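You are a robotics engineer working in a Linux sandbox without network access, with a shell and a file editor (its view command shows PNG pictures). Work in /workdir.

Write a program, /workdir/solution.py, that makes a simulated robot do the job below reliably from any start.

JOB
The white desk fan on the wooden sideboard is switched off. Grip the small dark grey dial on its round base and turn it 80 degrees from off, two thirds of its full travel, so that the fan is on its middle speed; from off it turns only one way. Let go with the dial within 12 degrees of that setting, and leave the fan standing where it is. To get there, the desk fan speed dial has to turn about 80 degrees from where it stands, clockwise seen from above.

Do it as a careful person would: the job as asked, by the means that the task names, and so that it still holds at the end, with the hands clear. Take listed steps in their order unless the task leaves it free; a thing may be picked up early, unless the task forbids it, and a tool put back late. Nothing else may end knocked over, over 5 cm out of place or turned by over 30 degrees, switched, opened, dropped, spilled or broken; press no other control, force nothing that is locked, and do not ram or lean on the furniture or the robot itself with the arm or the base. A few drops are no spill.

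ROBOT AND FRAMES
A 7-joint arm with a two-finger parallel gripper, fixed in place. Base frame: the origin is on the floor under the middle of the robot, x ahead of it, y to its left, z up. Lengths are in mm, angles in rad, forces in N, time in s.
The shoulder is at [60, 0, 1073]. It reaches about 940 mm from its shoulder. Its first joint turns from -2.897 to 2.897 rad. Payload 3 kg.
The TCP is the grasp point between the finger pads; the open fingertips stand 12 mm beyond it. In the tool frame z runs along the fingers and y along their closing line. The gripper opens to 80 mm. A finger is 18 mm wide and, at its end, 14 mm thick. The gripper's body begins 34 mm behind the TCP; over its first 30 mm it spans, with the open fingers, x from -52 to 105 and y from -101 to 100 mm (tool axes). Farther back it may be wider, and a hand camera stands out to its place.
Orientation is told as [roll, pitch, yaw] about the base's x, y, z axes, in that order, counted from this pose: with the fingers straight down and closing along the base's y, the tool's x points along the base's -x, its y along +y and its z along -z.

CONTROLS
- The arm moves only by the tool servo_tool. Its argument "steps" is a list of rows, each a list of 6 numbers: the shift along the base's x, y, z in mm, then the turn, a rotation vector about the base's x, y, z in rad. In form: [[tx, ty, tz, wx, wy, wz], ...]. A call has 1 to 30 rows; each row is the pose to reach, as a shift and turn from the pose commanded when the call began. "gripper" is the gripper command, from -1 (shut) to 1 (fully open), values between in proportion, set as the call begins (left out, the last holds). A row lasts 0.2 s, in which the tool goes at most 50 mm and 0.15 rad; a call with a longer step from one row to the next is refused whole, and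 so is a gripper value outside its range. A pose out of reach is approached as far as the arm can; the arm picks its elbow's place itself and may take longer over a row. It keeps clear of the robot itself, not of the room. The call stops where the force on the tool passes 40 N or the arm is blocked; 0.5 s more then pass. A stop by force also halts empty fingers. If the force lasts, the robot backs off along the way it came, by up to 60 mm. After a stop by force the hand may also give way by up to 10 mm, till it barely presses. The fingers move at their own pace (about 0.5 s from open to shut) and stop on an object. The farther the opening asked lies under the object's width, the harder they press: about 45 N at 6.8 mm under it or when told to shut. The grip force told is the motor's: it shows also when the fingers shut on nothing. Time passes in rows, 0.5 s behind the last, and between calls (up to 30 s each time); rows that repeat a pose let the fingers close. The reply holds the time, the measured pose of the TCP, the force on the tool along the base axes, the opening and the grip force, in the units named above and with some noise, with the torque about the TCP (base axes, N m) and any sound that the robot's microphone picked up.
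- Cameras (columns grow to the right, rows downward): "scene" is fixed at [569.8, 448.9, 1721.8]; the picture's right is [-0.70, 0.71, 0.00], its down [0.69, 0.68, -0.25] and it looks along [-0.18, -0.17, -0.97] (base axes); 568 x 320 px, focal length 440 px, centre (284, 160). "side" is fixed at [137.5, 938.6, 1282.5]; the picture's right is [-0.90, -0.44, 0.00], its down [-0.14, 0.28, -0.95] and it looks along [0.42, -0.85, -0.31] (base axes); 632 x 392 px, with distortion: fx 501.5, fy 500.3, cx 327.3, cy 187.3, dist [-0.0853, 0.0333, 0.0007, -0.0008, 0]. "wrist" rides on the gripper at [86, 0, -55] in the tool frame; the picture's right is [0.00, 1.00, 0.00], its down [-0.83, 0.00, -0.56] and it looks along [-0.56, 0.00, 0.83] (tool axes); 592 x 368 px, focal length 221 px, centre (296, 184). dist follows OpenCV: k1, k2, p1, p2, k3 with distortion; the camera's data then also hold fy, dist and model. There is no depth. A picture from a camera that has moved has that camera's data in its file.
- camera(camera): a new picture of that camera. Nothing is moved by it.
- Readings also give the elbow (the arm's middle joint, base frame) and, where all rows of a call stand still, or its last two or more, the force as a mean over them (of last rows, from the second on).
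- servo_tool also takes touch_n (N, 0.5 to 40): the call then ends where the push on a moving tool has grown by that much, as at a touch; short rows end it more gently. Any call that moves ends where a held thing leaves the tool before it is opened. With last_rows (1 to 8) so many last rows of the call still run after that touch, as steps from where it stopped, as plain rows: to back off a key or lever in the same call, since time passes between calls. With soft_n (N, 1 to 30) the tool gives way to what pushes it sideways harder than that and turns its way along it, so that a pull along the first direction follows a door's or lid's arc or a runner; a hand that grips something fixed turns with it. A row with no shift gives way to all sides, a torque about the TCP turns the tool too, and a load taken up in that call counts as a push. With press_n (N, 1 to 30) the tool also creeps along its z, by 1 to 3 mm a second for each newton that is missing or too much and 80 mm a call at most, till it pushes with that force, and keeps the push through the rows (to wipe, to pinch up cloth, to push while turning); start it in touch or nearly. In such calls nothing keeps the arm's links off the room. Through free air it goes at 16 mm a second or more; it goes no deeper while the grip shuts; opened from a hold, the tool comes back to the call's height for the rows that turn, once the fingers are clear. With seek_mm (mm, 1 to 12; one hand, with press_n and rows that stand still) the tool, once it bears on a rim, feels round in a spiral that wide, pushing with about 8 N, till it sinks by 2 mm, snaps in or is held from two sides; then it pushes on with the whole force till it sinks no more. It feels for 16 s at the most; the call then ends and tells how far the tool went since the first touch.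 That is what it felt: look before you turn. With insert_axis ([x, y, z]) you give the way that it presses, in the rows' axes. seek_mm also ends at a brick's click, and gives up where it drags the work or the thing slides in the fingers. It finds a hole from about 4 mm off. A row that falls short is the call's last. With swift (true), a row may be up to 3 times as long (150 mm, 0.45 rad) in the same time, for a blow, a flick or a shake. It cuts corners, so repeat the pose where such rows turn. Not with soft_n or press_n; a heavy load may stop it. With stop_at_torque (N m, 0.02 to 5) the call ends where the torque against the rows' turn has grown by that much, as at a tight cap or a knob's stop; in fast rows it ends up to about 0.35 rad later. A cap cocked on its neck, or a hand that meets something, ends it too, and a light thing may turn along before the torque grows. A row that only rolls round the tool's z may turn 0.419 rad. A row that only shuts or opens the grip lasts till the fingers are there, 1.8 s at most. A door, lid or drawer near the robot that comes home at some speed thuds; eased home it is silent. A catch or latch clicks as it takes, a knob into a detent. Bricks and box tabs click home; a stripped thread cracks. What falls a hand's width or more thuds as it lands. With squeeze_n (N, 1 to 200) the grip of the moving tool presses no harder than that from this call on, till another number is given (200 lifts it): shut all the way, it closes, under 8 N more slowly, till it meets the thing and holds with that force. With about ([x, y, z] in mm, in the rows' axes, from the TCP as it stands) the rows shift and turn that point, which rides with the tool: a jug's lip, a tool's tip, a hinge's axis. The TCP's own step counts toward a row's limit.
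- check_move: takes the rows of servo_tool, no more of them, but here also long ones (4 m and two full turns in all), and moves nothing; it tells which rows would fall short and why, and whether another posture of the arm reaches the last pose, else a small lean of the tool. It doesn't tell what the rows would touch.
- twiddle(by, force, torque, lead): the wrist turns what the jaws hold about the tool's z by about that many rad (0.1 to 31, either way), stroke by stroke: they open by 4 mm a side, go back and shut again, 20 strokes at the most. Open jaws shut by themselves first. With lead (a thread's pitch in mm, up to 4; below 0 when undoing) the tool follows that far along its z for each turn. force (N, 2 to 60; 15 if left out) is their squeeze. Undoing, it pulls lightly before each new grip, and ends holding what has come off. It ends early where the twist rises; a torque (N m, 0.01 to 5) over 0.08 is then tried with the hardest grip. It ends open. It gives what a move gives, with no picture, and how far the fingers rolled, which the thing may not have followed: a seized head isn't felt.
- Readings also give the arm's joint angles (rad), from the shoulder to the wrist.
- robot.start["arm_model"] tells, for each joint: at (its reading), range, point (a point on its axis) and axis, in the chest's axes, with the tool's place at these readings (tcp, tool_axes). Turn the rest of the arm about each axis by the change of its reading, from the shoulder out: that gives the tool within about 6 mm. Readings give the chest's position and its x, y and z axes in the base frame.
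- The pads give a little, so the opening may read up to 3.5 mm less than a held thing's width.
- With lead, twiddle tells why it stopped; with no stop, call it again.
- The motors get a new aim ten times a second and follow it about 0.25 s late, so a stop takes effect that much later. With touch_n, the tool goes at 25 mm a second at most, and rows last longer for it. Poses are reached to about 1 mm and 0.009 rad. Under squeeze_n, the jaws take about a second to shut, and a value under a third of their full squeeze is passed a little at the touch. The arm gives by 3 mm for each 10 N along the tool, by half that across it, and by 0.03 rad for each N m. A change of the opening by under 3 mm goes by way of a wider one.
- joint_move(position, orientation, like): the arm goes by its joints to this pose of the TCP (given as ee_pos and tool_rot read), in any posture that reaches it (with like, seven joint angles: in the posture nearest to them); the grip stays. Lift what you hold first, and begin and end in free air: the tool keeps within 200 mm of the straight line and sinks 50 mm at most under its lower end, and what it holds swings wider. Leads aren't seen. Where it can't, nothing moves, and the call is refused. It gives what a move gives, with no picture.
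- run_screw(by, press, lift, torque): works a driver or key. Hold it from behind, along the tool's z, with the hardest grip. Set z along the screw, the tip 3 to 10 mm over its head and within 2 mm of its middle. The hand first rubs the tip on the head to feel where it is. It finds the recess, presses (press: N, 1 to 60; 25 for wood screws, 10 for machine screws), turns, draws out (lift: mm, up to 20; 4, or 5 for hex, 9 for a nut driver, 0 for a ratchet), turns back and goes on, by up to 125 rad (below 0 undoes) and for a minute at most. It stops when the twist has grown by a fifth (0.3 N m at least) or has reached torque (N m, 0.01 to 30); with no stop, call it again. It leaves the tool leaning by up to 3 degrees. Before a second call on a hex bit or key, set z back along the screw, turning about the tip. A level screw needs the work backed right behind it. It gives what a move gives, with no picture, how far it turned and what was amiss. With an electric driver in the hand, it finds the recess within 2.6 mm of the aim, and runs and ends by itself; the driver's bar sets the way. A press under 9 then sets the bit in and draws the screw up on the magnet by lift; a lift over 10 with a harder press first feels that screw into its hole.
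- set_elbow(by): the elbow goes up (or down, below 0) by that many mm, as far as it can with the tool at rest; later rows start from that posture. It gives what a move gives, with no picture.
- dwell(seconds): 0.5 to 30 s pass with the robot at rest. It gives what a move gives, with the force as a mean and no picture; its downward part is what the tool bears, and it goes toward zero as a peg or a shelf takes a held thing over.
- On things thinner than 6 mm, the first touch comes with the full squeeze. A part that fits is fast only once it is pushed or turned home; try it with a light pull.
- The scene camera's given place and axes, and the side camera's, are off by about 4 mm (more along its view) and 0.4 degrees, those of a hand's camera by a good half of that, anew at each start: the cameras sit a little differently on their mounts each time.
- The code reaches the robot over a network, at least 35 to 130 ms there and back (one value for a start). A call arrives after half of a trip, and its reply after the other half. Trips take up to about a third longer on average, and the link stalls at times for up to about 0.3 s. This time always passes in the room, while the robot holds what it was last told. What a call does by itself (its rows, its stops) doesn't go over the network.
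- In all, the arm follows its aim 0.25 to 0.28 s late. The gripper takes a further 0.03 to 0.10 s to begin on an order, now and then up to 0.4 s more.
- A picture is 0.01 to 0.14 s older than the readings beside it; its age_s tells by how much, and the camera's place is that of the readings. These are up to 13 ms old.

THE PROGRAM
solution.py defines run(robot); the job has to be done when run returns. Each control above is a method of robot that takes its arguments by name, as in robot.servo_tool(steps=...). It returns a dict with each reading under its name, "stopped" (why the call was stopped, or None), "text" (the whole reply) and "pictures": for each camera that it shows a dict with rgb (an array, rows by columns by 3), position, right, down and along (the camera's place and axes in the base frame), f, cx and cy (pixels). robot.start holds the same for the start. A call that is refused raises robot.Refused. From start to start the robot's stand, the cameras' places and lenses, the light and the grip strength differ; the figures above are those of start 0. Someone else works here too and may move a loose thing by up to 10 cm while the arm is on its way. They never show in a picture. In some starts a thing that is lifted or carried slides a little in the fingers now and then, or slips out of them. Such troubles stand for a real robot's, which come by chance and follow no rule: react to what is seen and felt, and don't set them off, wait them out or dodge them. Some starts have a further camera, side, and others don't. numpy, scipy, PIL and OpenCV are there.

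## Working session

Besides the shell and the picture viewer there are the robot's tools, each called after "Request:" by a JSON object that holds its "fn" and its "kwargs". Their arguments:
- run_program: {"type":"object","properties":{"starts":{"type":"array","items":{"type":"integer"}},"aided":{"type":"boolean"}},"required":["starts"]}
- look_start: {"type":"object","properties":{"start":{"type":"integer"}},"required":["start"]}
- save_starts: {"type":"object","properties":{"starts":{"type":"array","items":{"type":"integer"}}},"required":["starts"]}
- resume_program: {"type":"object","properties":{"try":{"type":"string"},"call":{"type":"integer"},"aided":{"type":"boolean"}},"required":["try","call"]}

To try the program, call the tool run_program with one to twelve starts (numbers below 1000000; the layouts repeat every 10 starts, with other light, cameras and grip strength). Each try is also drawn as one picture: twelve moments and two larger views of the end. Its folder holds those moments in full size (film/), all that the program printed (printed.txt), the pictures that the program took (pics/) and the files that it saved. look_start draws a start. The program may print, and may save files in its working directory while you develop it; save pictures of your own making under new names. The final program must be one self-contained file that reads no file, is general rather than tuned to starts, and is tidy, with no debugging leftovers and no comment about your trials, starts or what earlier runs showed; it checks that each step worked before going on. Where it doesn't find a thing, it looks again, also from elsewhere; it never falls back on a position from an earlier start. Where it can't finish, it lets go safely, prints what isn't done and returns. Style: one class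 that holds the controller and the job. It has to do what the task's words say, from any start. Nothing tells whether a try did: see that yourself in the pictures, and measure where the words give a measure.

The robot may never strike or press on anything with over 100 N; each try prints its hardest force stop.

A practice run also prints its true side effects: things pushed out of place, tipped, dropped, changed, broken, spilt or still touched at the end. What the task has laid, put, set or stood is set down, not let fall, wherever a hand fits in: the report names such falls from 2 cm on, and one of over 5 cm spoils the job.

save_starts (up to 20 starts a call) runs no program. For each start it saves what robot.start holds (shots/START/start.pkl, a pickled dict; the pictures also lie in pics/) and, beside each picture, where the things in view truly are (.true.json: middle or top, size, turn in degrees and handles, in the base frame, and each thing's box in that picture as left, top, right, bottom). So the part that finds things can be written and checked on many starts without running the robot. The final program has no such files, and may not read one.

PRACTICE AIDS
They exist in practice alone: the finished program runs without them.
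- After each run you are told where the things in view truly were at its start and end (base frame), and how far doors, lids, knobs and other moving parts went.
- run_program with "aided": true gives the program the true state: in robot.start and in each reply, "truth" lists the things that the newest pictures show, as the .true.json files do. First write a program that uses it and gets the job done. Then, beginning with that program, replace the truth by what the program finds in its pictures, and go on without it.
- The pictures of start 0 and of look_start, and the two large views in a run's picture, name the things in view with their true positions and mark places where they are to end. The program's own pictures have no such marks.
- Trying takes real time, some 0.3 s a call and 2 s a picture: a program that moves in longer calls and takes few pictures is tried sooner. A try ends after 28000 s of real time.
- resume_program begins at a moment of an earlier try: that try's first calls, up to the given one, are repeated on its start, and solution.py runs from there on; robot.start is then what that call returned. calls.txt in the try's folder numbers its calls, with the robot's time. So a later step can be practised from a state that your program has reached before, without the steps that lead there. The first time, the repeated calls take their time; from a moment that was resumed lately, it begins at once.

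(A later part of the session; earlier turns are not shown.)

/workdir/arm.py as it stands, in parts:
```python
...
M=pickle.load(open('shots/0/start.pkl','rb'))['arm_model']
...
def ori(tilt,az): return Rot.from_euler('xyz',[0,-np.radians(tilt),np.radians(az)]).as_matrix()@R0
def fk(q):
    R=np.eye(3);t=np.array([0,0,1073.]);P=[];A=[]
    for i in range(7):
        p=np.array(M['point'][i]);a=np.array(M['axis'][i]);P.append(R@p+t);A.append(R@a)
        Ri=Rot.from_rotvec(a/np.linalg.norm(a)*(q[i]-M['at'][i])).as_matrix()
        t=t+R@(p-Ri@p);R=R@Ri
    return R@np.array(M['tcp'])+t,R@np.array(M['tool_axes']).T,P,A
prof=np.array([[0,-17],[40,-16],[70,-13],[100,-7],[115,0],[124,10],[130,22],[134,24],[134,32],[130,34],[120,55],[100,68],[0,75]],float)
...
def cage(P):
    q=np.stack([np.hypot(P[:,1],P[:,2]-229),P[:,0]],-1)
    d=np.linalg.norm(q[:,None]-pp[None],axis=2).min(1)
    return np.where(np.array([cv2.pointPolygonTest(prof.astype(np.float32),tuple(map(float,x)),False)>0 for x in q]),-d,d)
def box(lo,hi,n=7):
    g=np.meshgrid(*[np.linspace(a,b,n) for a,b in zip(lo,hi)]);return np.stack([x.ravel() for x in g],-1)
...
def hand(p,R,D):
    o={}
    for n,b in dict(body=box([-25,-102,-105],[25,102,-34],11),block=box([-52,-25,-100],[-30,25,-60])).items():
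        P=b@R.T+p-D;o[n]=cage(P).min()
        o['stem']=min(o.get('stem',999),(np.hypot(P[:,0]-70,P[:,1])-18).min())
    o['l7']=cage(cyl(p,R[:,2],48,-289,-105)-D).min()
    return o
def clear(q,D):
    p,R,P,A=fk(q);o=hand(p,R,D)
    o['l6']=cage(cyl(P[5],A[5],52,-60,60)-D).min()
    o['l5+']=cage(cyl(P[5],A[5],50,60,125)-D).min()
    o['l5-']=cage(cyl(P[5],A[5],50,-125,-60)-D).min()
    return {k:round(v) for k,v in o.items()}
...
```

View /workdir/pics/m1.png

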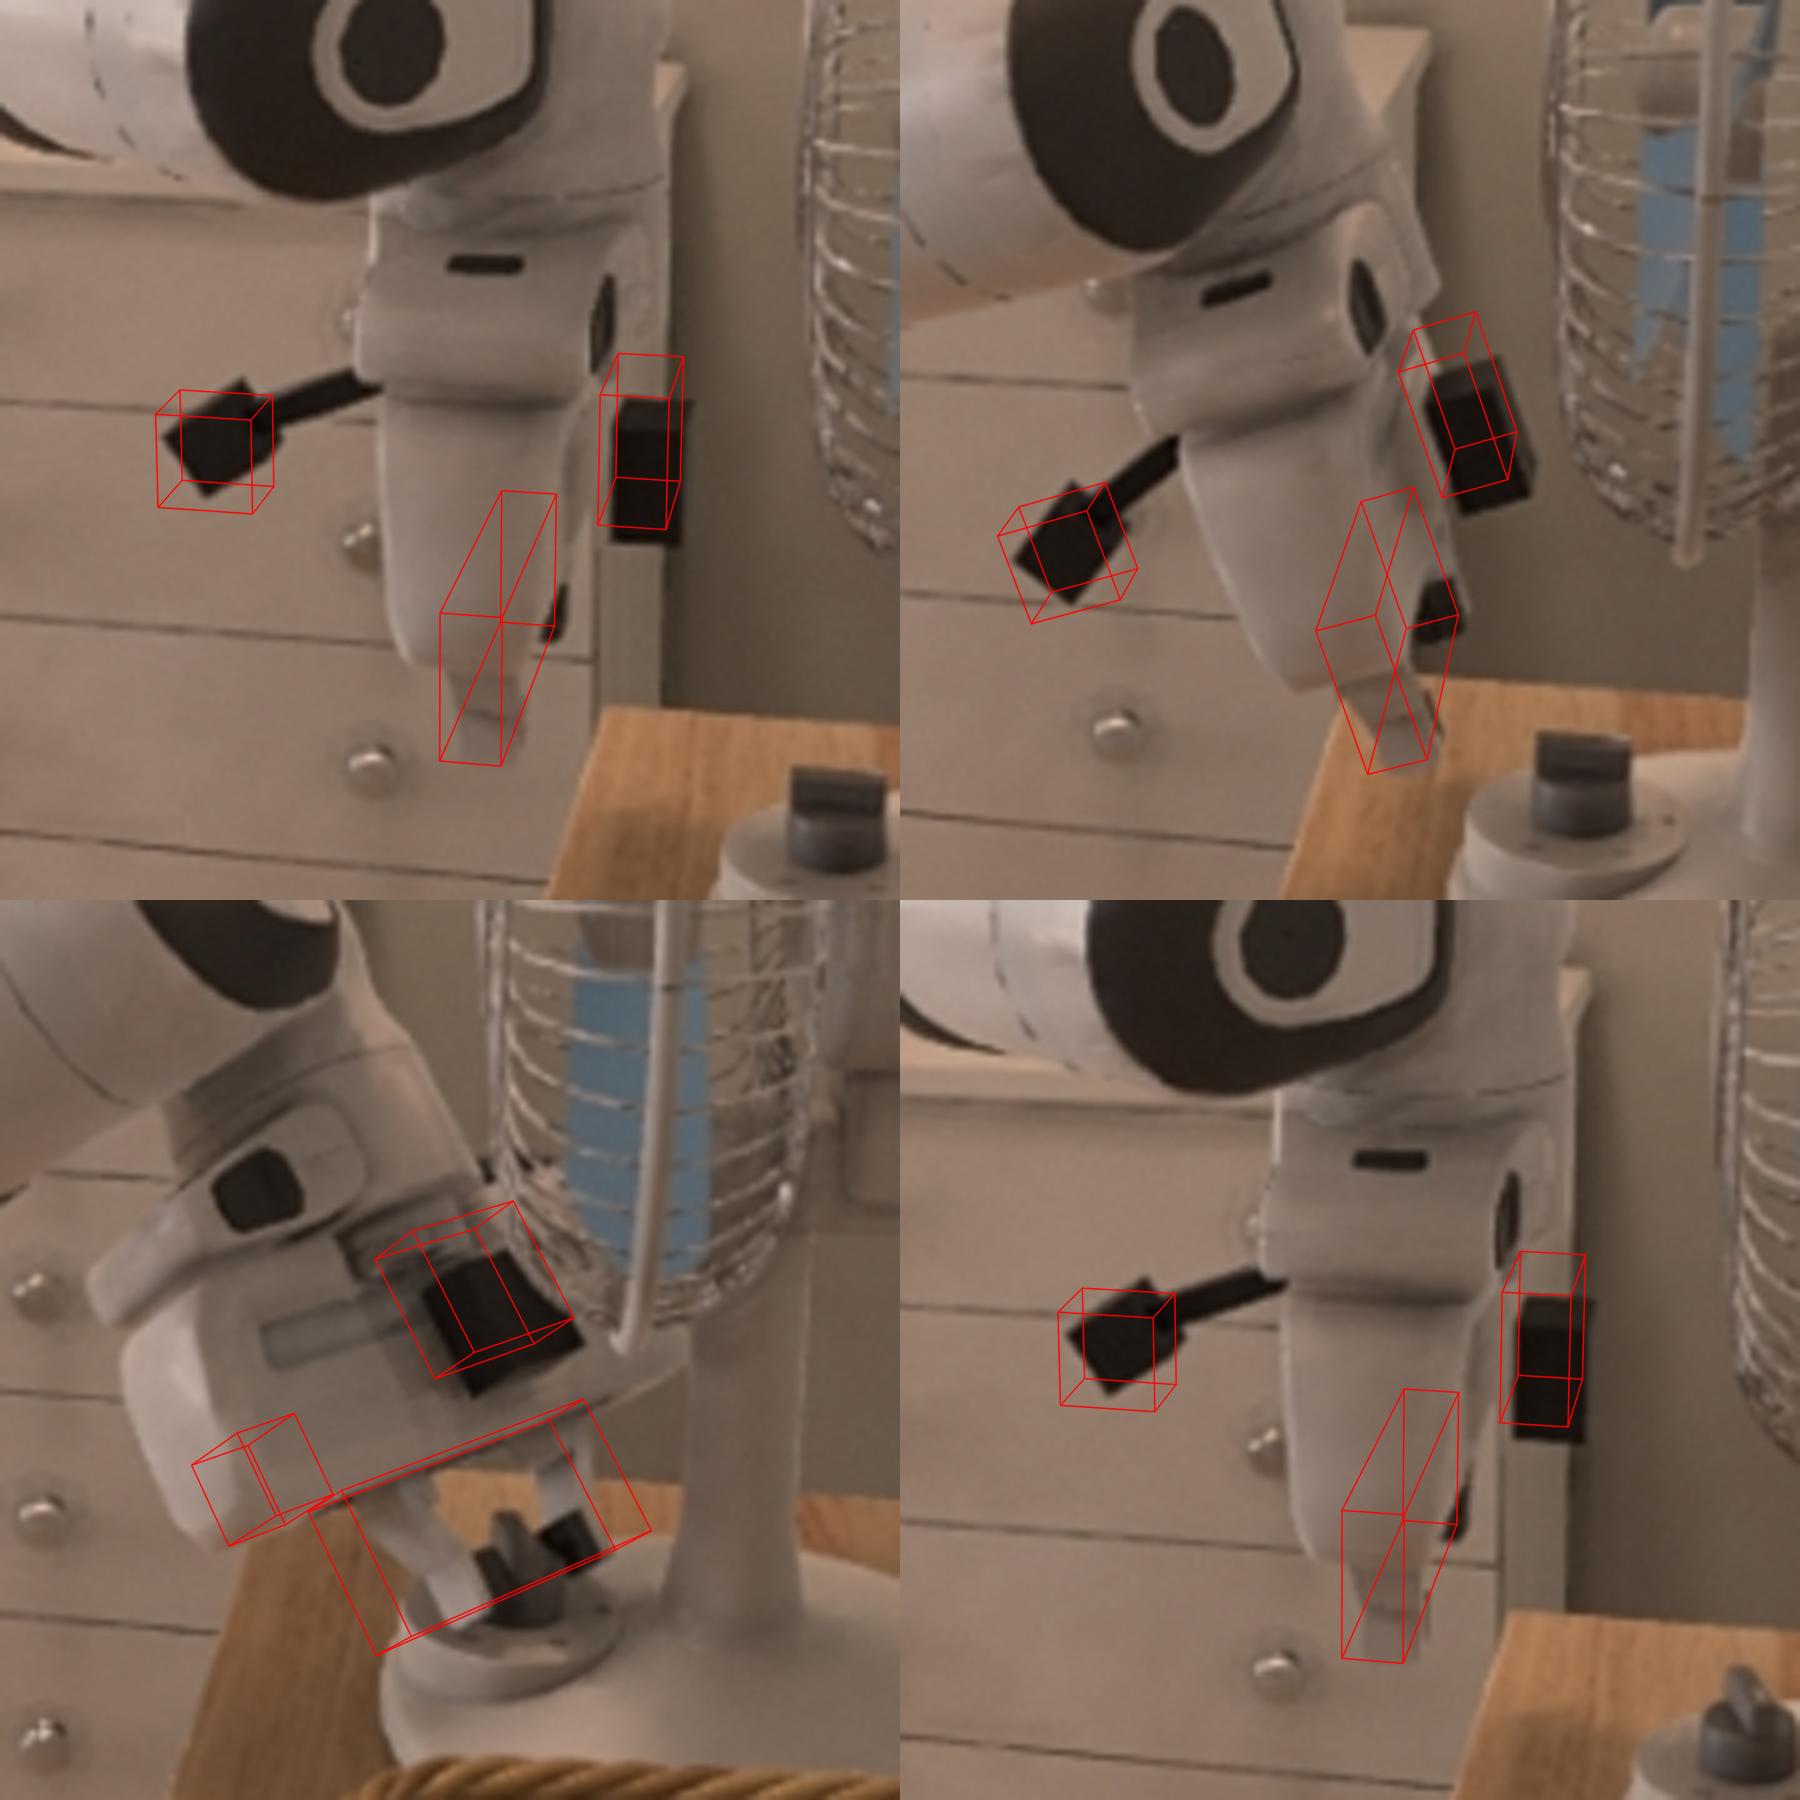

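```bash
cd /workdir; sed -i 's/block=box(\[-52,-25,-100\],\[-30,25,-60\])/block=box([-52,-19,-83],[-30,19,-46])/; s/cyl(P\[5\],A\[5\],52,-60,60)/cyl(P[5],A[5],46,-42,60)/; /l5-/d; s/cyl(p,R\[:,2\],48/cyl(p,R[:,2],45/' arm.py; cat > t3.py <<'E'
from arm import *
D=np.array([563,420,856.])
print('at the contact',clear([0.419,0.478,0.145,1.943,-2.164,-0.056,2.011],D))
lo,hi=np.array(M['range']).T
def ik(p,R,q3,q0):
    def f(q):
        pp,RR,_,_=fk(q); return np.r_[(pp-p)/300,Rot.from_matrix(RR@R.T).as_rotvec(),q[2]-q3]
    r=least_squares(f,q0); return r.x,r.cost
for D in ([563,420,856],[513,320,856],[470,250,856]):
  D=np.array(D,float)
  for t in (45,):
    for az in (5,-5,-20,-35,-45):
        q=np.array([0.649,0.543,0.154,1.913,-1.204,0.768,2.072])
        for q3 in (0.6,0.3,0,-0.3,-0.6):
            q,c=ik(D+[0,0,17],ori(t,az),q3,q)
            print(D[:2],t,az,q.round(2),'LIM' if (q<lo).any() or (q>hi).any() else '   ',clear(q,D))
E
python3 t3.py
```

```text
at the contact {'body': 16, 'stem': 53, 'block': -1, 'l7': 24, 'l6': -7, 'l5+': 74}
[563. 420.] 45 5 [ 0.17  0.58  0.6   2.01 -1.82  0.67  2.08] LIM {'body': 44, 'stem': 47, 'block': 16, 'l7': 36, 'l6': 37, 'l5+': 114}
[563. 420.] 45 5 [ 0.43  0.52  0.3   2.   -1.74  0.54  2.12] LIM {'body': 44, 'stem': 47, 'block': 16, 'l7': 36, 'l6': 35, 'l5+': 111}
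[563. 420.] 45 5 [ 0.7   0.5   0.    2.   -1.66  0.42  2.14] LIM {'body': 44, 'stem': 47, 'block': 16, 'l7': 36, 'l6': 33, 'l5+': 108}
[563. 420.] 45 5 [ 0.97  0.52 -0.3   2.   -1.58  0.31  2.15] LIM {'body': 44, 'stem': 47, 'block': 16, 'l7': 36, 'l6': 32, 'l5+': 107}
[563. 420.] 45 5 [ 1.23  0.59 -0.6   2.   -1.46  0.18  2.13] LIM {'body': 44, 'stem': 47, 'block': 16, 'l7': 36, 'l6': 33, 'l5+': 109}
[563. 420.] 45 -5 [ 0.22  0.59  0.6   1.99 -1.68  0.8   2.13] LIM {'body': 44, 'stem': 47, 'block': 16, 'l7': 36, 'l6': 45, 'l5+': 123}
[563. 420.] 45 -5 [ 0.48  0.53  0.3   1.99 -1.58  0.67  2.13] LIM {'body': 44, 'stem': 47, 'block': 16, 'l7': 36, 'l6': 44, 'l5+': 122}
[563. 420.] 45 -5 [ 0.75  0.51 -0.    1.99 -1.48  0.55  2.13] LIM {'body': 44, 'stem': 47, 'block': 16, 'l7': 36, 'l6': 44, 'l5+': 122}
[563. 420.] 45 -5 [ 1.02  0.53 -0.3   1.99 -1.36  0.44  2.1 ] LIM {'body': 44, 'stem': 47, 'block': 16, 'l7': 36, 'l6': 46, 'l5+': 124}
[563. 420.] 45 -5 [ 1.28  0.59 -0.6   2.01 -1.19  0.31  2.04]     {'body': 44, 'stem': 47, 'block': 16, 'l7': 36, 'l6': 50, 'l5+': 131}
[563. 420.] 45 -20 [ 0.29  0.64  0.6   1.91 -1.5   1.01  2.2 ] LIM {'body': 39, 'stem': 44, 'block': 13, 'l7': 32, 'l6': 50, 'l5+': 132}
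[563. 420.] 45 -20 [ 0.55  0.56  0.3   1.91 -1.37  0.87  2.18] LIM {'body': 39, 'stem': 44, 'block': 13, 'l7': 32, 'l6': 52, 'l5+': 134}
[563. 420.] 45 -20 [ 0.81  0.54  0.    1.92 -1.24  0.75  2.15] LIM {'body': 39, 'stem': 44, 'block': 13, 'l7': 32, 'l6': 54, 'l5+': 136}
[563. 420.] 45 -20 [ 1.07  0.56 -0.3   1.94 -1.09  0.64  2.09] LIM {'body': 39, 'stem': 44, 'block': 13, 'l7': 32, 'l6': 58, 'l5+': 141}
[563. 420.] 45 -20 [ 1.34  0.63 -0.6   1.96 -0.88  0.52  1.99]     {'body': 39, 'stem': 44, 'block': 13, 'l7': 32, 'l6': 65, 'l5+': 148}
[563. 420.] 45 -35 [ 0.35  0.7   0.6   1.79 -1.35  1.21  2.28] LIM {'body': 30, 'stem': 39, 'block': 9, 'l7': 25, 'l6': 48, 'l5+': 134}
[563. 420.] 45 -35 [ 0.6   0.63  0.3   1.8  -1.19  1.07  2.25] LIM {'body': 30, 'stem': 39, 'block': 9, 'l7': 25, 'l6': 51, 'l5+': 137}
[563. 420.] 45 -35 [ 0.85  0.6   0.    1.81 -1.04  0.95  2.19] LIM {'body': 30, 'stem': 39, 'block': 9, 'l7': 25, 'l6': 54, 'l5+': 141}
[563. 420.] 45 -35 [ 1.11  0.62 -0.3   1.83 -0.87  0.85  2.12] LIM {'body': 30, 'stem': 39, 'block': 9, 'l7': 25, 'l6': 60, 'l5+': 146}
[563. 420.] 45 -35 [ 1.37  0.69 -0.6   1.85 -0.64  0.74  2.  ]     {'body': 30, 'stem': 39, 'block': 9, 'l7': 25, 'l6': 68, 'l5+': 152}
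[563. 420.] 45 -45 [ 0.39  0.76  0.6   1.68 -1.25  1.34  2.35] LIM {'body': 22, 'stem': 37, 'block': 5, 'l7': 18, 'l6': 42, 'l5+': 131}
[563. 420.] 45 -45 [ 0.62  0.68  0.3   1.7  -1.08  1.2   2.3 ] LIM {'body': 22, 'stem': 37, 'block': 5, 'l7': 18, 'l6': 45, 'l5+': 135}
[563. 420.] 45 -45 [ 0.87  0.65  0.    1.71 -0.92  1.09  2.23] LIM {'body': 22, 'stem': 37, 'block': 5, 'l7': 18, 'l6': 50, 'l5+': 138}
[563. 420.] 45 -45 [ 1.12  0.67 -0.3   1.73 -0.74  0.99  2.15] LIM {'body': 22, 'stem': 37, 'block': 5, 'l7': 18, 'l6': 55, 'l5+': 143}
[563. 420.] 45 -45 [ 1.37  0.75 -0.6   1.75 -0.5   0.9   2.03]     {'body': 22, 'stem': 37, 'block': 5, 'l7': 18, 'l6': 63, 'l5+': 148}
[513. 320.] 45 5 [ 0.03  0.34  0.6   2.33 -2.01  0.55  2.31] LIM {'body': 44, 'stem': 47, 'block': 16, 'l7': 36, 'l6': 25, 'l5+': 90}
[513. 320.] 45 5 [ 0.32  0.3   0.3   2.32 -1.99  0.47  2.36] LIM {'body': 44, 'stem': 47, 'block': 16, 'l7': 36, 'l6': 23, 'l5+': 84}
[513. 320.] 45 5 [ 0.61  0.29 -0.    2.31 -1.99  0.4   2.41] LIM {'body': 44, 'stem': 47, 'block': 16, 'l7': 36, 'l6': 21, 'l5+': 78}
[513. 320.] 45 5 [ 0.91  0.31 -0.3   2.29 -1.99  0.33  2.47] LIM {'body': 44, 'stem': 47, 'block': 16, 'l7': 36, 'l6': 19, 'l5+': 72}
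[513. 320.] 45 5 [ 1.2   0.36 -0.6   2.27 -2.01  0.24  2.55] LIM {'body': 44, 'stem': 47, 'block': 16, 'l7': 36, 'l6': 17, 'l5+': 63}
[513. 320.] 45 -5 [ 0.08  0.35  0.6   2.33 -1.82  0.67  2.31] LIM {'body': 44, 'stem': 47, 'block': 16, 'l7': 36, 'l6': 33, 'l5+': 104}
[513. 320.] 45 -5 [ 0.37  0.3   0.3   2.32 -1.78  0.58  2.33] LIM {'body': 44, 'stem': 47, 'block': 16, 'l7': 36, 'l6': 32, 'l5+': 101}
[513. 320.] 45 -5 [ 0.66  0.29 -0.    2.32 -1.75  0.51  2.35] LIM {'body': 44, 'stem': 47, 'block': 16, 'l7': 36, 'l6': 31, 'l5+': 99}
[513. 320.] 45 -5 [ 0.95  0.31 -0.3   2.31 -1.72  0.43  2.37] LIM {'body': 44, 'stem': 47, 'block': 16, 'l7': 36, 'l6': 30, 'l5+': 97}
[513. 320.] 45 -5 [ 1.23  0.35 -0.6   2.31 -1.68  0.34  2.39] LIM {'body': 44, 'stem': 47, 'block': 16, 'l7': 36, 'l6': 29, 'l5+': 95}
[513. 320.] 45 -20 [ 0.15  0.38  0.6   2.28 -1.57  0.85  2.34] LIM {'body': 39, 'stem': 44, 'block': 13, 'l7': 32, 'l6': 40, 'l5+': 119}
[513. 320.] 45 -20 [ 0.44  0.33  0.3   2.28 -1.51  0.76  2.34] LIM {'body': 39, 'stem': 44, 'block': 13, 'l7': 32, 'l6': 41, 'l5+': 120}
[513. 320.] 45 -20 [ 0.72  0.31 -0.    2.28 -1.45  0.68  2.33] LIM {'body': 39, 'stem': 44, 'block': 13, 'l7': 32, 'l6': 41, 'l5+': 120}
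[513. 320.] 45 -20 [ 1.01  0.33 -0.3   2.29 -1.38  0.6   2.31] LIM {'body': 39, 'stem': 44, 'block': 13, 'l7': 32, 'l6': 42, 'l5+': 122}
[513. 320.] 45 -20 [ 1.3   0.37 -0.6   2.29 -1.3   0.5   2.28] LIM {'body': 39, 'stem': 44, 'block': 13, 'l7': 32, 'l6': 44, 'l5+': 125}
[513. 320.] 45 -35 [ 0.21  0.43  0.6   2.19 -1.36  1.04  2.4 ] LIM {'body': 30, 'stem': 39, 'block': 9, 'l7': 25, 'l6': 39, 'l5+': 125}
[513. 320.] 45 -35 [ 0.49  0.38  0.3   2.2  -1.27  0.93  2.37] LIM {'body': 30, 'stem': 39, 'block': 9, 'l7': 25, 'l6': 41, 'l5+': 127}
[513. 320.] 45 -35 [ 0.78  0.36  0.    2.21 -1.19  0.85  2.34] LIM {'body': 30, 'stem': 39, 'block': 9, 'l7': 25, 'l6': 44, 'l5+': 130}
[513. 320.] 45 -35 [ 1.06  0.37 -0.3   2.22 -1.1   0.76  2.3 ] LIM {'body': 30, 'stem': 39, 'block': 9, 'l7': 25, 'l6': 46, 'l5+': 133}
[513. 320.] 45 -35 [ 1.35  0.42 -0.6   2.23 -0.98  0.67  2.24] LIM {'body': 30, 'stem': 39, 'block': 9, 'l7': 25, 'l6': 51, 'l5+': 138}
[513. 320.] 45 -45 [ 0.25  0.48  0.6   2.12 -1.24  1.16  2.45] LIM {'body': 22, 'stem': 37, 'block': 5, 'l7': 18, 'l6': 34, 'l5+': 124}
[513. 320.] 45 -45 [ 0.52  0.42  0.3   2.13 -1.14  1.05  2.41] LIM {'body': 22, 'stem': 37, 'block': 5, 'l7': 18, 'l6': 37, 'l5+': 126}
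[513. 320.] 45 -45 [ 0.8   0.4   0.    2.14 -1.04  0.96  2.37] LIM {'body': 22, 'stem': 37, 'block': 5, 'l7': 18, 'l6': 40, 'l5+': 129}
[513. 320.] 45 -45 [ 1.09  0.41 -0.3   2.15 -0.94  0.88  2.32] LIM {'body': 22, 'stem': 37, 'block': 5, 'l7': 18, 'l6': 44, 'l5+': 133}
[513. 320.] 45 -45 [ 1.37  0.47 -0.6   2.17 -0.79  0.79  2.24] LIM {'body': 22, 'stem': 37, 'block': 5, 'l7': 18, 'l6': 50, 'l5+': 138}
[470. 250.] 45 5 [-0.06  0.16  0.6   2.54 -2.19  0.47  2.51] LIM {'body': 44, 'stem': 47, 'block': 16, 'l7': 36, 'l6': 18, 'l5+': 68}
[470. 250.] 45 5 [ 0.25  0.14  0.3   2.53 -2.2   0.43  2.55] LIM {'body': 44, 'stem': 47, 'block': 16, 'l7': 36, 'l6': 17, 'l5+': 63}
[470. 250.] 45 5 [ 0.55  0.14  0.    2.52 -2.21  0.4   2.59] LIM {'body': 44, 'stem': 47, 'block': 16, 'l7': 36, 'l6': 17, 'l5+': 59}
[470. 250.] 45 5 [ 0.85  0.15 -0.3   2.51 -2.23  0.37  2.63] LIM {'body': 44, 'stem': 47, 'block': 16, 'l7': 36, 'l6': 16, 'l5+': 54}
[470. 250.] 45 5 [ 1.16  0.17 -0.6   2.5  -2.25  0.33  2.69] LIM {'body': 44, 'stem': 47, 'block': 16, 'l7': 36, 'l6': 16, 'l5+': 48}
[470. 250.] 45 -5 [-0.01  0.16  0.6   2.55 -1.95  0.57  2.46] LIM {'body': 44, 'stem': 47, 'block': 16, 'l7': 36, 'l6': 26, 'l5+': 87}
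[470. 250.] 45 -5 [ 0.29  0.14  0.3   2.54 -1.95  0.53  2.48] LIM {'body': 44, 'stem': 47, 'block': 16, 'l7': 36, 'l6': 25, 'l5+': 85}
[470. 250.] 45 -5 [ 0.59  0.14 -0.    2.54 -1.94  0.49  2.51] LIM {'body': 44, 'stem': 47, 'block': 16, 'l7': 36, 'l6': 24, 'l5+': 83}
[470. 250.] 45 -5 [ 0.89  0.14 -0.3   2.53 -1.94  0.46  2.53] LIM {'body': 44, 'stem': 47, 'block': 16, 'l7': 36, 'l6': 23, 'l5+': 81}
[470. 250.] 45 -5 [ 1.19  0.17 -0.6   2.52 -1.94  0.41  2.55] LIM {'body': 44, 'stem': 47, 'block': 16, 'l7': 36, 'l6': 22, 'l5+': 77}
[470. 250.] 45 -20 [ 0.07  0.19  0.6   2.52 -1.64  0.73  2.44] LIM {'body': 39, 'stem': 44, 'block': 13, 'l7': 32, 'l6': 34, 'l5+': 109}
[470. 250.] 45 -20 [ 0.36  0.16  0.3   2.52 -1.62  0.68  2.45] LIM {'body': 39, 'stem': 44, 'block': 13, 'l7': 32, 'l6': 33, 'l5+': 109}
[470. 250.] 45 -20 [ 0.66  0.15  0.    2.52 -1.6   0.64  2.45] LIM {'body': 39, 'stem': 44, 'block': 13, 'l7': 32, 'l6': 33, 'l5+': 109}
[470. 250.] 45 -20 [ 0.96  0.16 -0.3   2.52 -1.58  0.6   2.45] LIM {'body': 39, 'stem': 44, 'block': 13, 'l7': 32, 'l6': 33, 'l5+': 108}
[470. 250.] 45 -20 [ 1.25  0.19 -0.6   2.52 -1.55  0.55  2.45] LIM {'body': 39, 'stem': 44, 'block': 13, 'l7': 32, 'l6': 33, 'l5+': 108}
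[470. 250.] 45 -35 [ 0.13  0.23  0.6   2.45 -1.39  0.9   2.47] LIM {'body': 30, 'stem': 39, 'block': 9, 'l7': 25, 'l6': 34, 'l5+': 118}
[470. 250.] 45 -35 [ 0.42  0.2   0.3   2.46 -1.35  0.84  2.46] LIM {'body': 30, 'stem': 39, 'block': 9, 'l7': 25, 'l6': 35, 'l5+': 120}
[470. 250.] 45 -35 [ 0.72  0.19  0.    2.46 -1.31  0.79  2.44] LIM {'body': 30, 'stem': 39, 'block': 9, 'l7': 25, 'l6': 36, 'l5+': 121}
[470. 250.] 45 -35 [ 1.02  0.2  -0.3   2.46 -1.27  0.74  2.43] LIM {'body': 30, 'stem': 39, 'block': 9, 'l7': 25, 'l6': 37, 'l5+': 122}
[470. 250.] 45 -35 [ 1.31  0.23 -0.6   2.47 -1.22  0.68  2.41] LIM {'body': 30, 'stem': 39, 'block': 9, 'l7': 25, 'l6': 39, 'l5+': 124}
[470. 250.] 45 -45 [ 0.16  0.28  0.6   2.39 -1.25  1.02  2.51] LIM {'body': 22, 'stem': 37, 'block': 5, 'l7': 18, 'l6': 29, 'l5+': 119}
[470. 250.] 45 -45 [ 0.45  0.24  0.3   2.4  -1.19  0.95  2.49] LIM {'body': 22, 'stem': 37, 'block': 5, 'l7': 18, 'l6': 31, 'l5+': 121}
[470. 250.] 45 -45 [ 0.75  0.23 -0.    2.4  -1.14  0.89  2.46] LIM {'body': 22, 'stem': 37, 'block': 5, 'l7': 18, 'l6': 33, 'l5+': 123}
[470. 250.] 45 -45 [ 1.04  0.24 -0.3   2.41 -1.09  0.84  2.43] LIM {'body': 22, 'stem': 37, 'block': 5, 'l7': 18, 'l6': 35, 'l5+': 125}
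[470. 250.] 45 -45 [ 1.34  0.27 -0.6   2.42 -1.01  0.77  2.39] LIM {'body': 22, 'stem': 37, 'block': 5, 'l7': 18, 'l6': 38, 'l5+': 128}
```

```bash
cd /workdir; cat > t4.py <<'E'
from arm import *
lo,hi=np.array(M['range']).T
def orif(t,az): return ori(t,az)@np.diag([-1.,-1,1])
def ik(p,R,q3,q0):
    def f(q):
        pp,RR,_,_=fk(q); return np.r_[(pp-p)/300,Rot.from_matrix(RR@R.T).as_rotvec(),q[2]-q3]
    r=least_squares(f,q0); return r.x,r.cost
camc=np.array([[106,-65],[93,-48],[83,-80],[71,-62]])
cam=np.array([[*(np.array([a[0],y,a[1]])*(1-k)+np.array([b[0],y,b[1]])*k)] for a,b in zip(camc,np.roll(camc,1,0)) for k in np.linspace(0,1,5) for y in (-14,0,14)])
def base(P):
    r=np.hypot(P[:,0]-70,P[:,1]); prof=np.array([[0,0],[60,-10],[100,-21],[108,-25],[110,-30],[110,-36],[400,-36]],float)
    q=np.vstack([np.linspace(prof[i],prof[i+1],60) for i in range(len(prof)-1)])
    return np.linalg.norm(np.stack([r,P[:,2]],-1)[:,None]-q[None],axis=2).min()
for t in (70,73,76,79):
    h=2+9*np.sin(np.radians(t))+12*np.cos(np.radians(t))
    for az in (0,-20,-30,-40):
        R=orif(t,az);p=np.array([0,0,h])
        print(t,az,round(h,1),'cam-cage',round(cage(cam@R.T+p).min()),'block-base',round(base(box([-52,-19,-83],[-30,19,-46])@R.T+p)),'body-base',round(base(box([-21,-102,-60],[21,102,-34],15)@R.T+p)),'body-cage',round(cage(box([-25,-102,-100],[25,102,-34],11)@R.T+p).min()))
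for D in ([563,420,856],[513,320,856],[490,220,856],[630,480,856]):
  D=np.array(D,float)
  for back in (0,130):
    for az in (20,0,-20,-30):
        q=np.array([0.649,0.543,0.154,1.913,-2.2,0.9,-0.6])
        for q3 in (0.5,0,-0.5):
            R=orif(75,az)
            q,c=ik(D+[0,0,14]-R[:,2]*back,R,q3,q)
            print(D[:2],back,az,q.round(2),'LIM' if (q<lo).any() or (q>hi).any() else '   ',(fk(q)[2][5]-D).round(),fk(q)[3][5].round(2))
E
python3 t4.py
```

```text
70 0 14.6 cam-cage 10 block-base 17 body-base 29 body-cage 65
70 -20 14.6 cam-cage 6 block-base 17 body-base 28 body-cage 60
70 -30 14.6 cam-cage 3 block-base 16 body-base 26 body-cage 57
70 -40 14.6 cam-cage -1 block-base 12 body-base 25 body-cage 54
73 0 14.1 cam-cage 16 block-base 14 body-base 26 body-cage 67
73 -20 14.1 cam-cage 11 block-base 14 body-base 25 body-cage 63
73 -30 14.1 cam-cage 8 block-base 13 body-base 24 body-cage 59
73 -40 14.1 cam-cage 5 block-base 8 body-base 22 body-cage 56
76 0 13.6 cam-cage 21 block-base 10 body-base 24 body-cage 70
76 -20 13.6 cam-cage 16 block-base 10 body-base 23 body-cage 65
76 -30 13.6 cam-cage 13 block-base 10 body-base 21 body-cage 61
76 -40 13.6 cam-cage 9 block-base 5 body-base 19 body-cage 58
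79 0 13.1 cam-cage 27 block-base 7 body-base 21 body-cage 72
79 -20 13.1 cam-cage 22 block-base 7 body-base 20 body-cage 68
79 -30 13.1 cam-cage 18 block-base 7 body-base 19 body-cage 64
79 -40 13.1 cam-cage 14 block-base 2 body-base 17 body-cage 61
[563. 420.] 0 20 [ 0.28  0.58  0.5   2.16 -2.66  1.   -0.46]     [-155.  -98.  144.] [ 0.2  -0.88 -0.43]
[563. 420.] 0 20 [ 0.78  0.52  0.    2.13 -2.59  0.87 -0.26]     [-160.  -82.  150.] [ 0.27 -0.93 -0.25]
[563. 420.] 0 20 [ 1.27  0.6  -0.5   2.1  -2.55  0.74 -0.04]     [-165.  -64.  152.] [ 0.33 -0.94 -0.04]
[563. 420.] 0 0 [ 0.4   0.63  0.5   2.09 -2.22  1.21 -0.58]     [-181.  -48.  139.] [-0.14 -0.84 -0.53]
[563. 420.] 0 0 [ 0.87  0.57 -0.    2.06 -2.09  1.01 -0.46]     [-180.  -39.  144.] [-0.11 -0.9  -0.43]
[563. 420.] 0 0 [ 1.33  0.64 -0.5   2.03 -1.96  0.8  -0.35]     [-179.  -30.  147.] [-0.09 -0.94 -0.33]
[563. 420.] 0 -20 [ 0.51  0.73  0.5   1.91 -1.87  1.45 -0.64]     [-189.   13.  136.] [-0.42 -0.7  -0.57]
[563. 420.] 0 -20 [ 0.94  0.66 -0.    1.9  -1.66  1.2  -0.6 ]     [-187.   16.  138.] [-0.42 -0.73 -0.54]
[563. 420.] 0 -20 [ 1.38  0.74 -0.5   1.9  -1.44  0.95 -0.6 ]     [-187.   15.  138.] [-0.42 -0.72 -0.55]
[563. 420.] 0 -30 [ 0.55  0.8   0.5   1.79 -1.72  1.57 -0.66]     [-184.   45.  135.] [-0.53 -0.61 -0.59]
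[563. 420.] 0 -30 [ 0.97  0.73 -0.    1.79 -1.48  1.31 -0.65]     [-184.   45.  135.] [-0.53 -0.61 -0.58]
[563. 420.] 0 -30 [ 1.39  0.8  -0.5   1.8  -1.21  1.06 -0.7 ]     [-186.   42.  133.] [-0.53 -0.58 -0.62]
[563. 420.] 130 20 [ 0.41  0.25  0.5   2.54 -2.49  1.06 -0.33]     [-276. -131.  182.] [ 0.24 -0.92 -0.32]
[563. 420.] 130 20 [ 0.92  0.22 -0.    2.53 -2.47  0.99 -0.25]     [-278. -124.  184.] [ 0.27 -0.93 -0.24]
[563. 420.] 130 20 [ 1.43  0.26 -0.5   2.52 -2.45  0.92 -0.16]     [-280. -117.  185.] [ 0.3  -0.94 -0.15]
[563. 420.] 130 0 [ 0.6   0.39  0.5   2.34 -1.97  1.28 -0.5 ]     [-306.  -42.  176.] [-0.12 -0.88 -0.46]
[563. 420.] 130 0 [ 1.09  0.35  0.    2.33 -1.89  1.13 -0.45]     [-305.  -38.  178.] [-0.11 -0.9  -0.42]
[563. 420.] 130 0 [ 1.58  0.4  -0.5   2.32 -1.81  0.97 -0.41]     [-305.  -35.  179.] [-0.1  -0.92 -0.38]
[563. 420.] 130 -20 [ 0.73  0.61  0.5   2.   -1.63  1.55 -0.6 ]     [-305.   58.  171.] [-0.42 -0.72 -0.55]
[563. 420.] 130 -20 [ 1.18  0.55  0.    2.   -1.46  1.33 -0.61]     [-306.   58.  171.] [-0.42 -0.72 -0.55]
[563. 420.] 130 -20 [ 1.63  0.61 -0.5   2.02 -1.27  1.12 -0.65]     [-307.   55.  169.] [-0.42 -0.7  -0.58]
[563. 420.] 130 -30 [ 0.78  0.74  0.5   1.78 -1.53  1.69 -0.65]     [-293.  108.  169.] [-0.53 -0.61 -0.58]
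[563. 420.] 130 -30 [ 1.19  0.67 -0.    1.79 -1.29  1.46 -0.68]     [-294.  106.  167.] [-0.53 -0.59 -0.61]
[563. 420.] 130 -30 [ 1.61  0.73 -0.5   1.81 -1.04  1.24 -0.76]     [-298.  102.  163.] [-0.52 -0.54 -0.66]
[513. 320.] 0 20 [ 0.17  0.38  0.5   2.5  -2.77  1.07 -0.29]     [-159.  -84.  149.] [ 0.26 -0.93 -0.27]
[513. 320.] 0 20 [ 0.71  0.33  0.    2.48 -2.73  1.01 -0.13]     [-163.  -72.  152.] [ 0.31 -0.94 -0.13]
[513. 320.] 0 20 [ 1.24  0.38 -0.5   2.47 -2.7   0.93  0.03]     [-167.  -58.  153.] [ 0.35 -0.94  0.02]
[513. 320.] 0 0 [ 0.31  0.42  0.5   2.43 -2.28  1.22 -0.39]     [-179.  -34.  146.] [-0.1  -0.92 -0.37]
[513. 320.] 0 0 [ 0.82  0.38  0.    2.41 -2.21  1.08 -0.29]     [-178.  -25.  149.] [-0.07 -0.96 -0.28]
[513. 320.] 0 0 [ 1.33  0.43 -0.5   2.39 -2.15  0.93 -0.19]     [-178.  -17.  151.] [-0.05 -0.98 -0.18]
[513. 320.] 0 -20 [ 0.42  0.51  0.5   2.29 -1.88  1.4  -0.46]     [-182.   25.  144.] [-0.41 -0.8  -0.43]
[513. 320.] 0 -20 [ 0.91  0.46  0.    2.28 -1.76  1.21 -0.42]     [-181.   28.  145.] [-0.41 -0.82 -0.39]
[513. 320.] 0 -20 [ 1.39  0.52 -0.5   2.27 -1.63  1.   -0.39]     [-180.   29.  146.] [-0.41 -0.83 -0.37]
[513. 320.] 0 -30 [ 0.46  0.57  0.5   2.19 -1.71  1.5  -0.48]     [-176.   55.  143.] [-0.55 -0.71 -0.44]
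[513. 320.] 0 -30 [ 0.93  0.51  0.    2.18 -1.56  1.29 -0.47]     [-175.   56.  143.] [-0.55 -0.71 -0.44]
[513. 320.] 0 -30 [ 1.41  0.57 -0.5   2.19 -1.4   1.07 -0.49]     [-176.   54.  143.] [-0.55 -0.71 -0.45]
[513. 320.] 130 20 [ 0.37  0.01  0.5   2.86 -2.57  1.08 -0.15]     [-280. -116.  185.] [ 0.3  -0.94 -0.15]
[513. 320.] 130 20 [ 0.87  0.    0.    2.86 -2.57  1.07 -0.15]     [-280. -116.  185.] [ 0.3  -0.94 -0.15]
[513. 320.] 130 20 [ 1.37  0.01 -0.5   2.86 -2.57  1.07 -0.15]     [-280. -116.  185.] [ 0.3  -0.94 -0.15]
[513. 320.] 130 0 [ 0.59  0.16  0.5   2.68 -1.96  1.24 -0.34]     [-304.  -29.  181.] [-0.09 -0.94 -0.32]
[513. 320.] 130 0 [ 1.1   0.14 -0.    2.67 -1.94  1.17 -0.32]     [-304.  -28.  182.] [-0.08 -0.95 -0.3 ]
[513. 320.] 130 0 [ 1.6   0.16 -0.5   2.67 -1.91  1.11 -0.3 ]     [-304.  -26.  182.] [-0.08 -0.96 -0.28]
[513. 320.] 130 -20 [ 0.71  0.37  0.5   2.38 -1.57  1.47 -0.45]     [-300.   69.  178.] [-0.41 -0.81 -0.42]
[513. 320.] 130 -20 [ 1.19  0.33 -0.    2.38 -1.48  1.32 -0.45]     [-300.   68.  178.] [-0.41 -0.81 -0.42]
[513. 320.] 130 -20 [ 1.68  0.37 -0.5   2.38 -1.39  1.17 -0.47]     [-300.   67.  177.] [-0.42 -0.8  -0.44]
[513. 320.] 130 -30 [ 0.73  0.49  0.5   2.19 -1.44  1.6  -0.48]     [-285.  118.  177.] [-0.55 -0.71 -0.45]
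[513. 320.] 130 -30 [ 1.21  0.43 -0.    2.2  -1.31  1.42 -0.51]     [-286.  116.  175.] [-0.55 -0.69 -0.47]
[513. 320.] 130 -30 [ 1.68  0.48 -0.5   2.21 -1.16  1.24 -0.56]     [-289.  113.  173.] [-0.54 -0.66 -0.52]
[490. 220.] 0 20 [-0.01  0.23  0.5   2.73 -2.97  1.12 -0.15] LIM [-162.  -73.  152.] [ 0.3  -0.94 -0.14]
[490. 220.] 0 20 [ 0.53  0.2   0.    2.72 -2.94  1.1  -0.04] LIM [-165.  -64.  152.] [ 0.33 -0.94 -0.04]
[490. 220.] 0 20 [ 1.07  0.24 -0.5   2.72 -2.92  1.07  0.06] LIM [-168.  -55.  152.] [ 0.36 -0.93  0.06]
[490. 220.] 0 0 [ 0.15  0.27  0.5   2.68 -2.44  1.21 -0.25]     [-178.  -22.  150.] [-0.06 -0.97 -0.24]
[490. 220.] 0 0 [ 0.68  0.24  0.    2.67 -2.4   1.13 -0.17]     [-178.  -15.  151.] [-0.04 -0.99 -0.16]
[490. 220.] 0 0 [ 1.21  0.28 -0.5   2.65 -2.37  1.04 -0.08]     [-177.   -7.  152.] [-0.02 -1.   -0.08]
[490. 220.] 0 -20 [ 0.28  0.34  0.5   2.56 -1.98  1.34 -0.33]     [-177.   34.  148.] [-0.4  -0.86 -0.31]
[490. 220.] 0 -20 [ 0.79  0.3   0.    2.55 -1.91  1.2  -0.28]     [-176.   38.  149.] [-0.4  -0.88 -0.27]
[490. 220.] 0 -20 [ 1.3   0.35 -0.5   2.54 -1.85  1.06 -0.24]     [-174.   41.  150.] [-0.39 -0.89 -0.23]
[490. 220.] 0 -30 [ 0.33  0.4   0.5   2.47 -1.78  1.42 -0.36]     [-170.   63.  147.] [-0.55 -0.77 -0.34]
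[490. 220.] 0 -30 [ 0.83  0.35 -0.    2.47 -1.69  1.25 -0.33]     [-169.   64.  148.] [-0.55 -0.78 -0.32]
[490. 220.] 0 -30 [ 1.33  0.4  -0.5   2.47 -1.61  1.09 -0.32]     [-168.   65.  148.] [-0.55 -0.78 -0.3 ]
[490. 220.] 130 20 [ 0.21 -0.21  0.5   3.11 -2.79  1.07  0.02] LIM [-285. -102.  186.] [ 0.35 -0.94  0.02]
[490. 220.] 130 20 [ 0.64 -0.19 -0.    3.12 -2.82  1.1  -0.07] LIM [-282. -109.  186.] [ 0.32 -0.94 -0.07]
[490. 220.] 130 20 [ 1.07 -0.22 -0.5   3.12 -2.86  1.13 -0.16] LIM [-280. -117.  185.] [ 0.3  -0.94 -0.16]
[490. 220.] 130 0 [ 0.51 -0.06  0.5   2.95 -2.05  1.16 -0.21]     [-303.  -18.  184.] [-0.05 -0.98 -0.2 ]
[490. 220.] 130 0 [ 1.01 -0.06  0.    2.95 -2.06  1.19 -0.22]     [-303.  -19.  184.] [-0.06 -0.98 -0.21]
[490. 220.] 130 0 [ 1.5  -0.06 -0.5   2.96 -2.07  1.21 -0.23]     [-303.  -20.  184.] [-0.06 -0.97 -0.22]
[490. 220.] 130 -20 [ 0.64  0.16  0.5   2.68 -1.59  1.37 -0.34]     [-296.   77.  181.] [-0.4  -0.86 -0.32]
[490. 220.] 130 -20 [ 1.15  0.14 -0.    2.68 -1.56  1.3  -0.34]     [-296.   77.  181.] [-0.4  -0.86 -0.32]
[490. 220.] 130 -20 [ 1.65  0.16 -0.5   2.68 -1.53  1.23 -0.34]     [-296.   77.  181.] [-0.4  -0.86 -0.32]
[490. 220.] 130 -30 [ 0.66  0.27  0.5   2.52 -1.43  1.48 -0.37]     [-280.  124.  180.] [-0.55 -0.76 -0.35]
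[490. 220.] 130 -30 [ 1.16  0.24 -0.    2.52 -1.37  1.37 -0.39]     [-280.  123.  180.] [-0.55 -0.75 -0.37]
[490. 220.] 130 -30 [ 1.66  0.27 -0.5   2.53 -1.3   1.26 -0.41]     [-281.  122.  179.] [-0.55 -0.74 -0.39]
[630. 480.] 0 20 [ 0.31  0.78  0.5   1.82 -2.63  0.88 -0.62]     [-153. -110.  137.] [ 0.14 -0.82 -0.56]
[630. 480.] 0 20 [ 0.76  0.71 -0.    1.78 -2.53  0.73 -0.37]     [-157.  -91.  147.] [ 0.23 -0.91 -0.35]
[630. 480.] 0 20 [ 1.2   0.8  -0.5   1.73 -2.47  0.56 -0.1 ]     [-164.  -69.  152.] [ 0.32 -0.94 -0.1 ]
[630. 480.] 0 0 [ 0.42  0.83  0.5   1.75 -2.23  1.15 -0.74]     [-183.  -59.  130.] [-0.17 -0.74 -0.65]
[630. 480.] 0 0 [ 0.84  0.76  0.    1.72 -2.03  0.92 -0.61]     [-181.  -50.  137.] [-0.15 -0.82 -0.55]
[630. 480.] 0 0 [ 1.24  0.84 -0.5   1.69 -1.82  0.68 -0.52]     [-180.  -43.  141.] [-0.13 -0.87 -0.48]
[630. 480.] 0 -20 [ 0.54  0.94  0.5   1.54 -1.92  1.42 -0.81]     [-195.    3.  126.] [-0.41 -0.58 -0.7 ]
[630. 480.] 0 -20 [ 0.91  0.87 -0.    1.53 -1.62  1.17 -0.77]     [-193.    5.  129.] [-0.41 -0.61 -0.67]
[630. 480.] 0 -20 [ 1.28  0.95 -0.5   1.54 -1.29  0.91 -0.8 ]     [-194.    4.  127.] [-0.41 -0.59 -0.69]
[630. 480.] 0 -30 [ 0.6   1.03  0.5   1.39 -1.8   1.56 -0.84]     [-193.   36.  124.] [-0.5  -0.48 -0.72]
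[630. 480.] 0 -30 [ 0.94  0.96 -0.    1.38 -1.45  1.31 -0.83]     [-192.   36.  125.] [-0.5  -0.49 -0.71]
[630. 480.] 0 -30 [ 1.28  1.03 -0.5   1.4  -1.08  1.07 -0.9 ]     [-195.   33.  121.] [-0.49 -0.44 -0.76]
[630. 480.] 130 20 [ 0.37  0.44  0.5   2.26 -2.52  1.   -0.47]     [-273. -142.  177.] [ 0.2  -0.88 -0.43]
[630. 480.] 130 20 [ 0.87  0.4  -0.    2.24 -2.47  0.88 -0.32]     [-276. -130.  182.] [ 0.25 -0.92 -0.3 ]
[630. 480.] 130 20 [ 1.37  0.45 -0.5   2.21 -2.43  0.76 -0.17]     [-280. -117.  185.] [ 0.3  -0.94 -0.16]
[630. 480.] 130 0 [ 0.57  0.58  0.5   2.06 -2.04  1.26 -0.64]     [-307.  -52.  170.] [-0.15 -0.8  -0.57]
[630. 480.] 130 0 [ 1.02  0.52  0.    2.05 -1.9   1.06 -0.56]     [-306.  -47.  173.] [-0.14 -0.85 -0.52]
[630. 480.] 130 0 [ 1.48  0.59 -0.5   2.03 -1.76  0.85 -0.51]     [-306.  -43.  175.] [-0.13 -0.87 -0.47]
[630. 480.] 130 -20 [ 0.72  0.81  0.5   1.68 -1.73  1.55 -0.76]     [-311.   49.  163.] [-0.42 -0.62 -0.66]
[630. 480.] 130 -20 [ 1.12  0.73  0.    1.68 -1.47  1.31 -0.75]     [-311.   49.  163.] [-0.42 -0.63 -0.66]
[630. 480.] 130 -20 [ 1.51  0.8  -0.5   1.7  -1.19  1.07 -0.8 ]     [-313.   47.  160.] [-0.41 -0.59 -0.69]
[630. 480.] 130 -30 [ 0.79  0.96  0.5   1.41 -1.64  1.7  -0.82]     [-301.   99.  159.] [-0.5  -0.49 -0.71]
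[630. 480.] 130 -30 [ 1.14  0.89 -0.    1.42 -1.32  1.46 -0.84]     [-302.   98.  158.] [-0.5  -0.48 -0.72]
[630. 480.] 130 -30 [ 1.49  0.95 -0.5   1.44 -0.97  1.24 -0.92]     [-305.   95.  152.] [-0.48 -0.42 -0.77]
```

```bash
cd /workdir; cat > solution.py <<'E'
import numpy as np, pickle
from scipy.spatial.transform import Rotation as Rot
R0=np.diag([-1.,1,-1])
def ori(tilt,az): return Rot.from_euler('xyz',[0,-np.radians(tilt),np.radians(az)]).as_matrix()@R0
def orif(t,az): return ori(t,az)@np.diag([-1.,-1,1])
class J:
    def __init__(s,robot):
        s.r=robot; s.last=robot.start; s.shots=[]
        s.p,s.R=s.pose()
    def pose(s):
        return np.array(s.last['ee_pos']),Rot.from_euler('xyz',s.last['tool_rot']).as_matrix()@R0
    def go(s,p,R,step=35,turn=0.12,hold=2,**kw):
        d=np.array(p)-s.p; w=Rot.from_matrix(R@s.R.T).as_rotvec()
        n=int(max(1,np.ceil(np.linalg.norm(d)/step),np.ceil(np.linalg.norm(w)/turn)))
        rows=[list(np.r_[d,w]*k/n) for k in range(1,n+1)]; rows+= [rows[-1]]*hold
        s.last=s.r.servo_tool(steps=rows,**kw)
        s.p,s.R=np.array(p,float),R
        pp,RR=s.pose()
        ex=[l for l in s.last['text'].split('\n') if l.split(':')[0] not in('time_s','ee_pos','tool_rot','contact_force','mean force','moment','width','grasp_force','joint angles','elbow','chest position','chest axes',"joints allow a turn about the tool's z of")]
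        print('go',np.round(p,0),'err',np.round(pp-s.p,1),np.round(Rot.from_matrix(RR@R.T).as_rotvec(),3),s.last['contact_force'],s.last['width'],np.round(s.last['joint angles'],2),ex)
        if s.last['stopped']: s.p,s.R=pp,RR
    def shot(s,tag,c='wrist'):
        r=s.r.camera(camera=c); s.shots.append(dict(tag=tag,cam=c,pic=r['pictures'][c],truth=r.get('truth'),read={k:v for k,v in s.last.items() if k not in('pictures','truth')}))
        for t in r['truth']:
            if 'dial' in t['name']:
                s.D=np.array(t['pivot']); print('   ',tag,t['pivot'],t['now'])
    def run(s):
        s.D=np.array([t for t in s.last['truth'] if 'dial' in t['name']][0]['pivot'])
        s.go([min(s.p[0],s.D[0]-250),s.p[1],s.p[2]],ori(0,0))
        s.go(s.D+[-250,0,230],ori(0,90))
        s.go(s.D+[-210,0,150],orif(45,0)); s.shot('stage')
        T=75;up=np.array([0,0,14.])
        R=orif(T,0); s.go(s.D+up-R[:,2]*130,R); s.shot('far')
        for az in (-25,15):
            R=orif(T,az); s.go(s.D+up-R[:,2]*60,R); s.shot('near')
        s.go(s.D+up,R,step=10,gripper=0.4); s.shot('at')
        for k in range(2):
            s.go(s.p,R,gripper=-1,squeeze_n=20,hold=6)
            s.go(s.p,orif(T,-25),turn=0.06); s.shot('held')
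            if k==1 and 'side' in s.r.start['pictures']: s.shot('held','side')
            s.go(s.p,s.R,gripper=0.4,hold=2)
            s.go(s.p,R); s.shot('at')
        s.go(s.p-s.R[:,2]*60,s.R,step=15); s.shot('near')
        R=orif(T,0); s.go(s.D+up-R[:,2]*130,R,gripper=1)
        pickle.dump(s.shots,open('shots.pkl','wb'))
def run(robot): J(robot).run()
E
```

```text
(no output)
```

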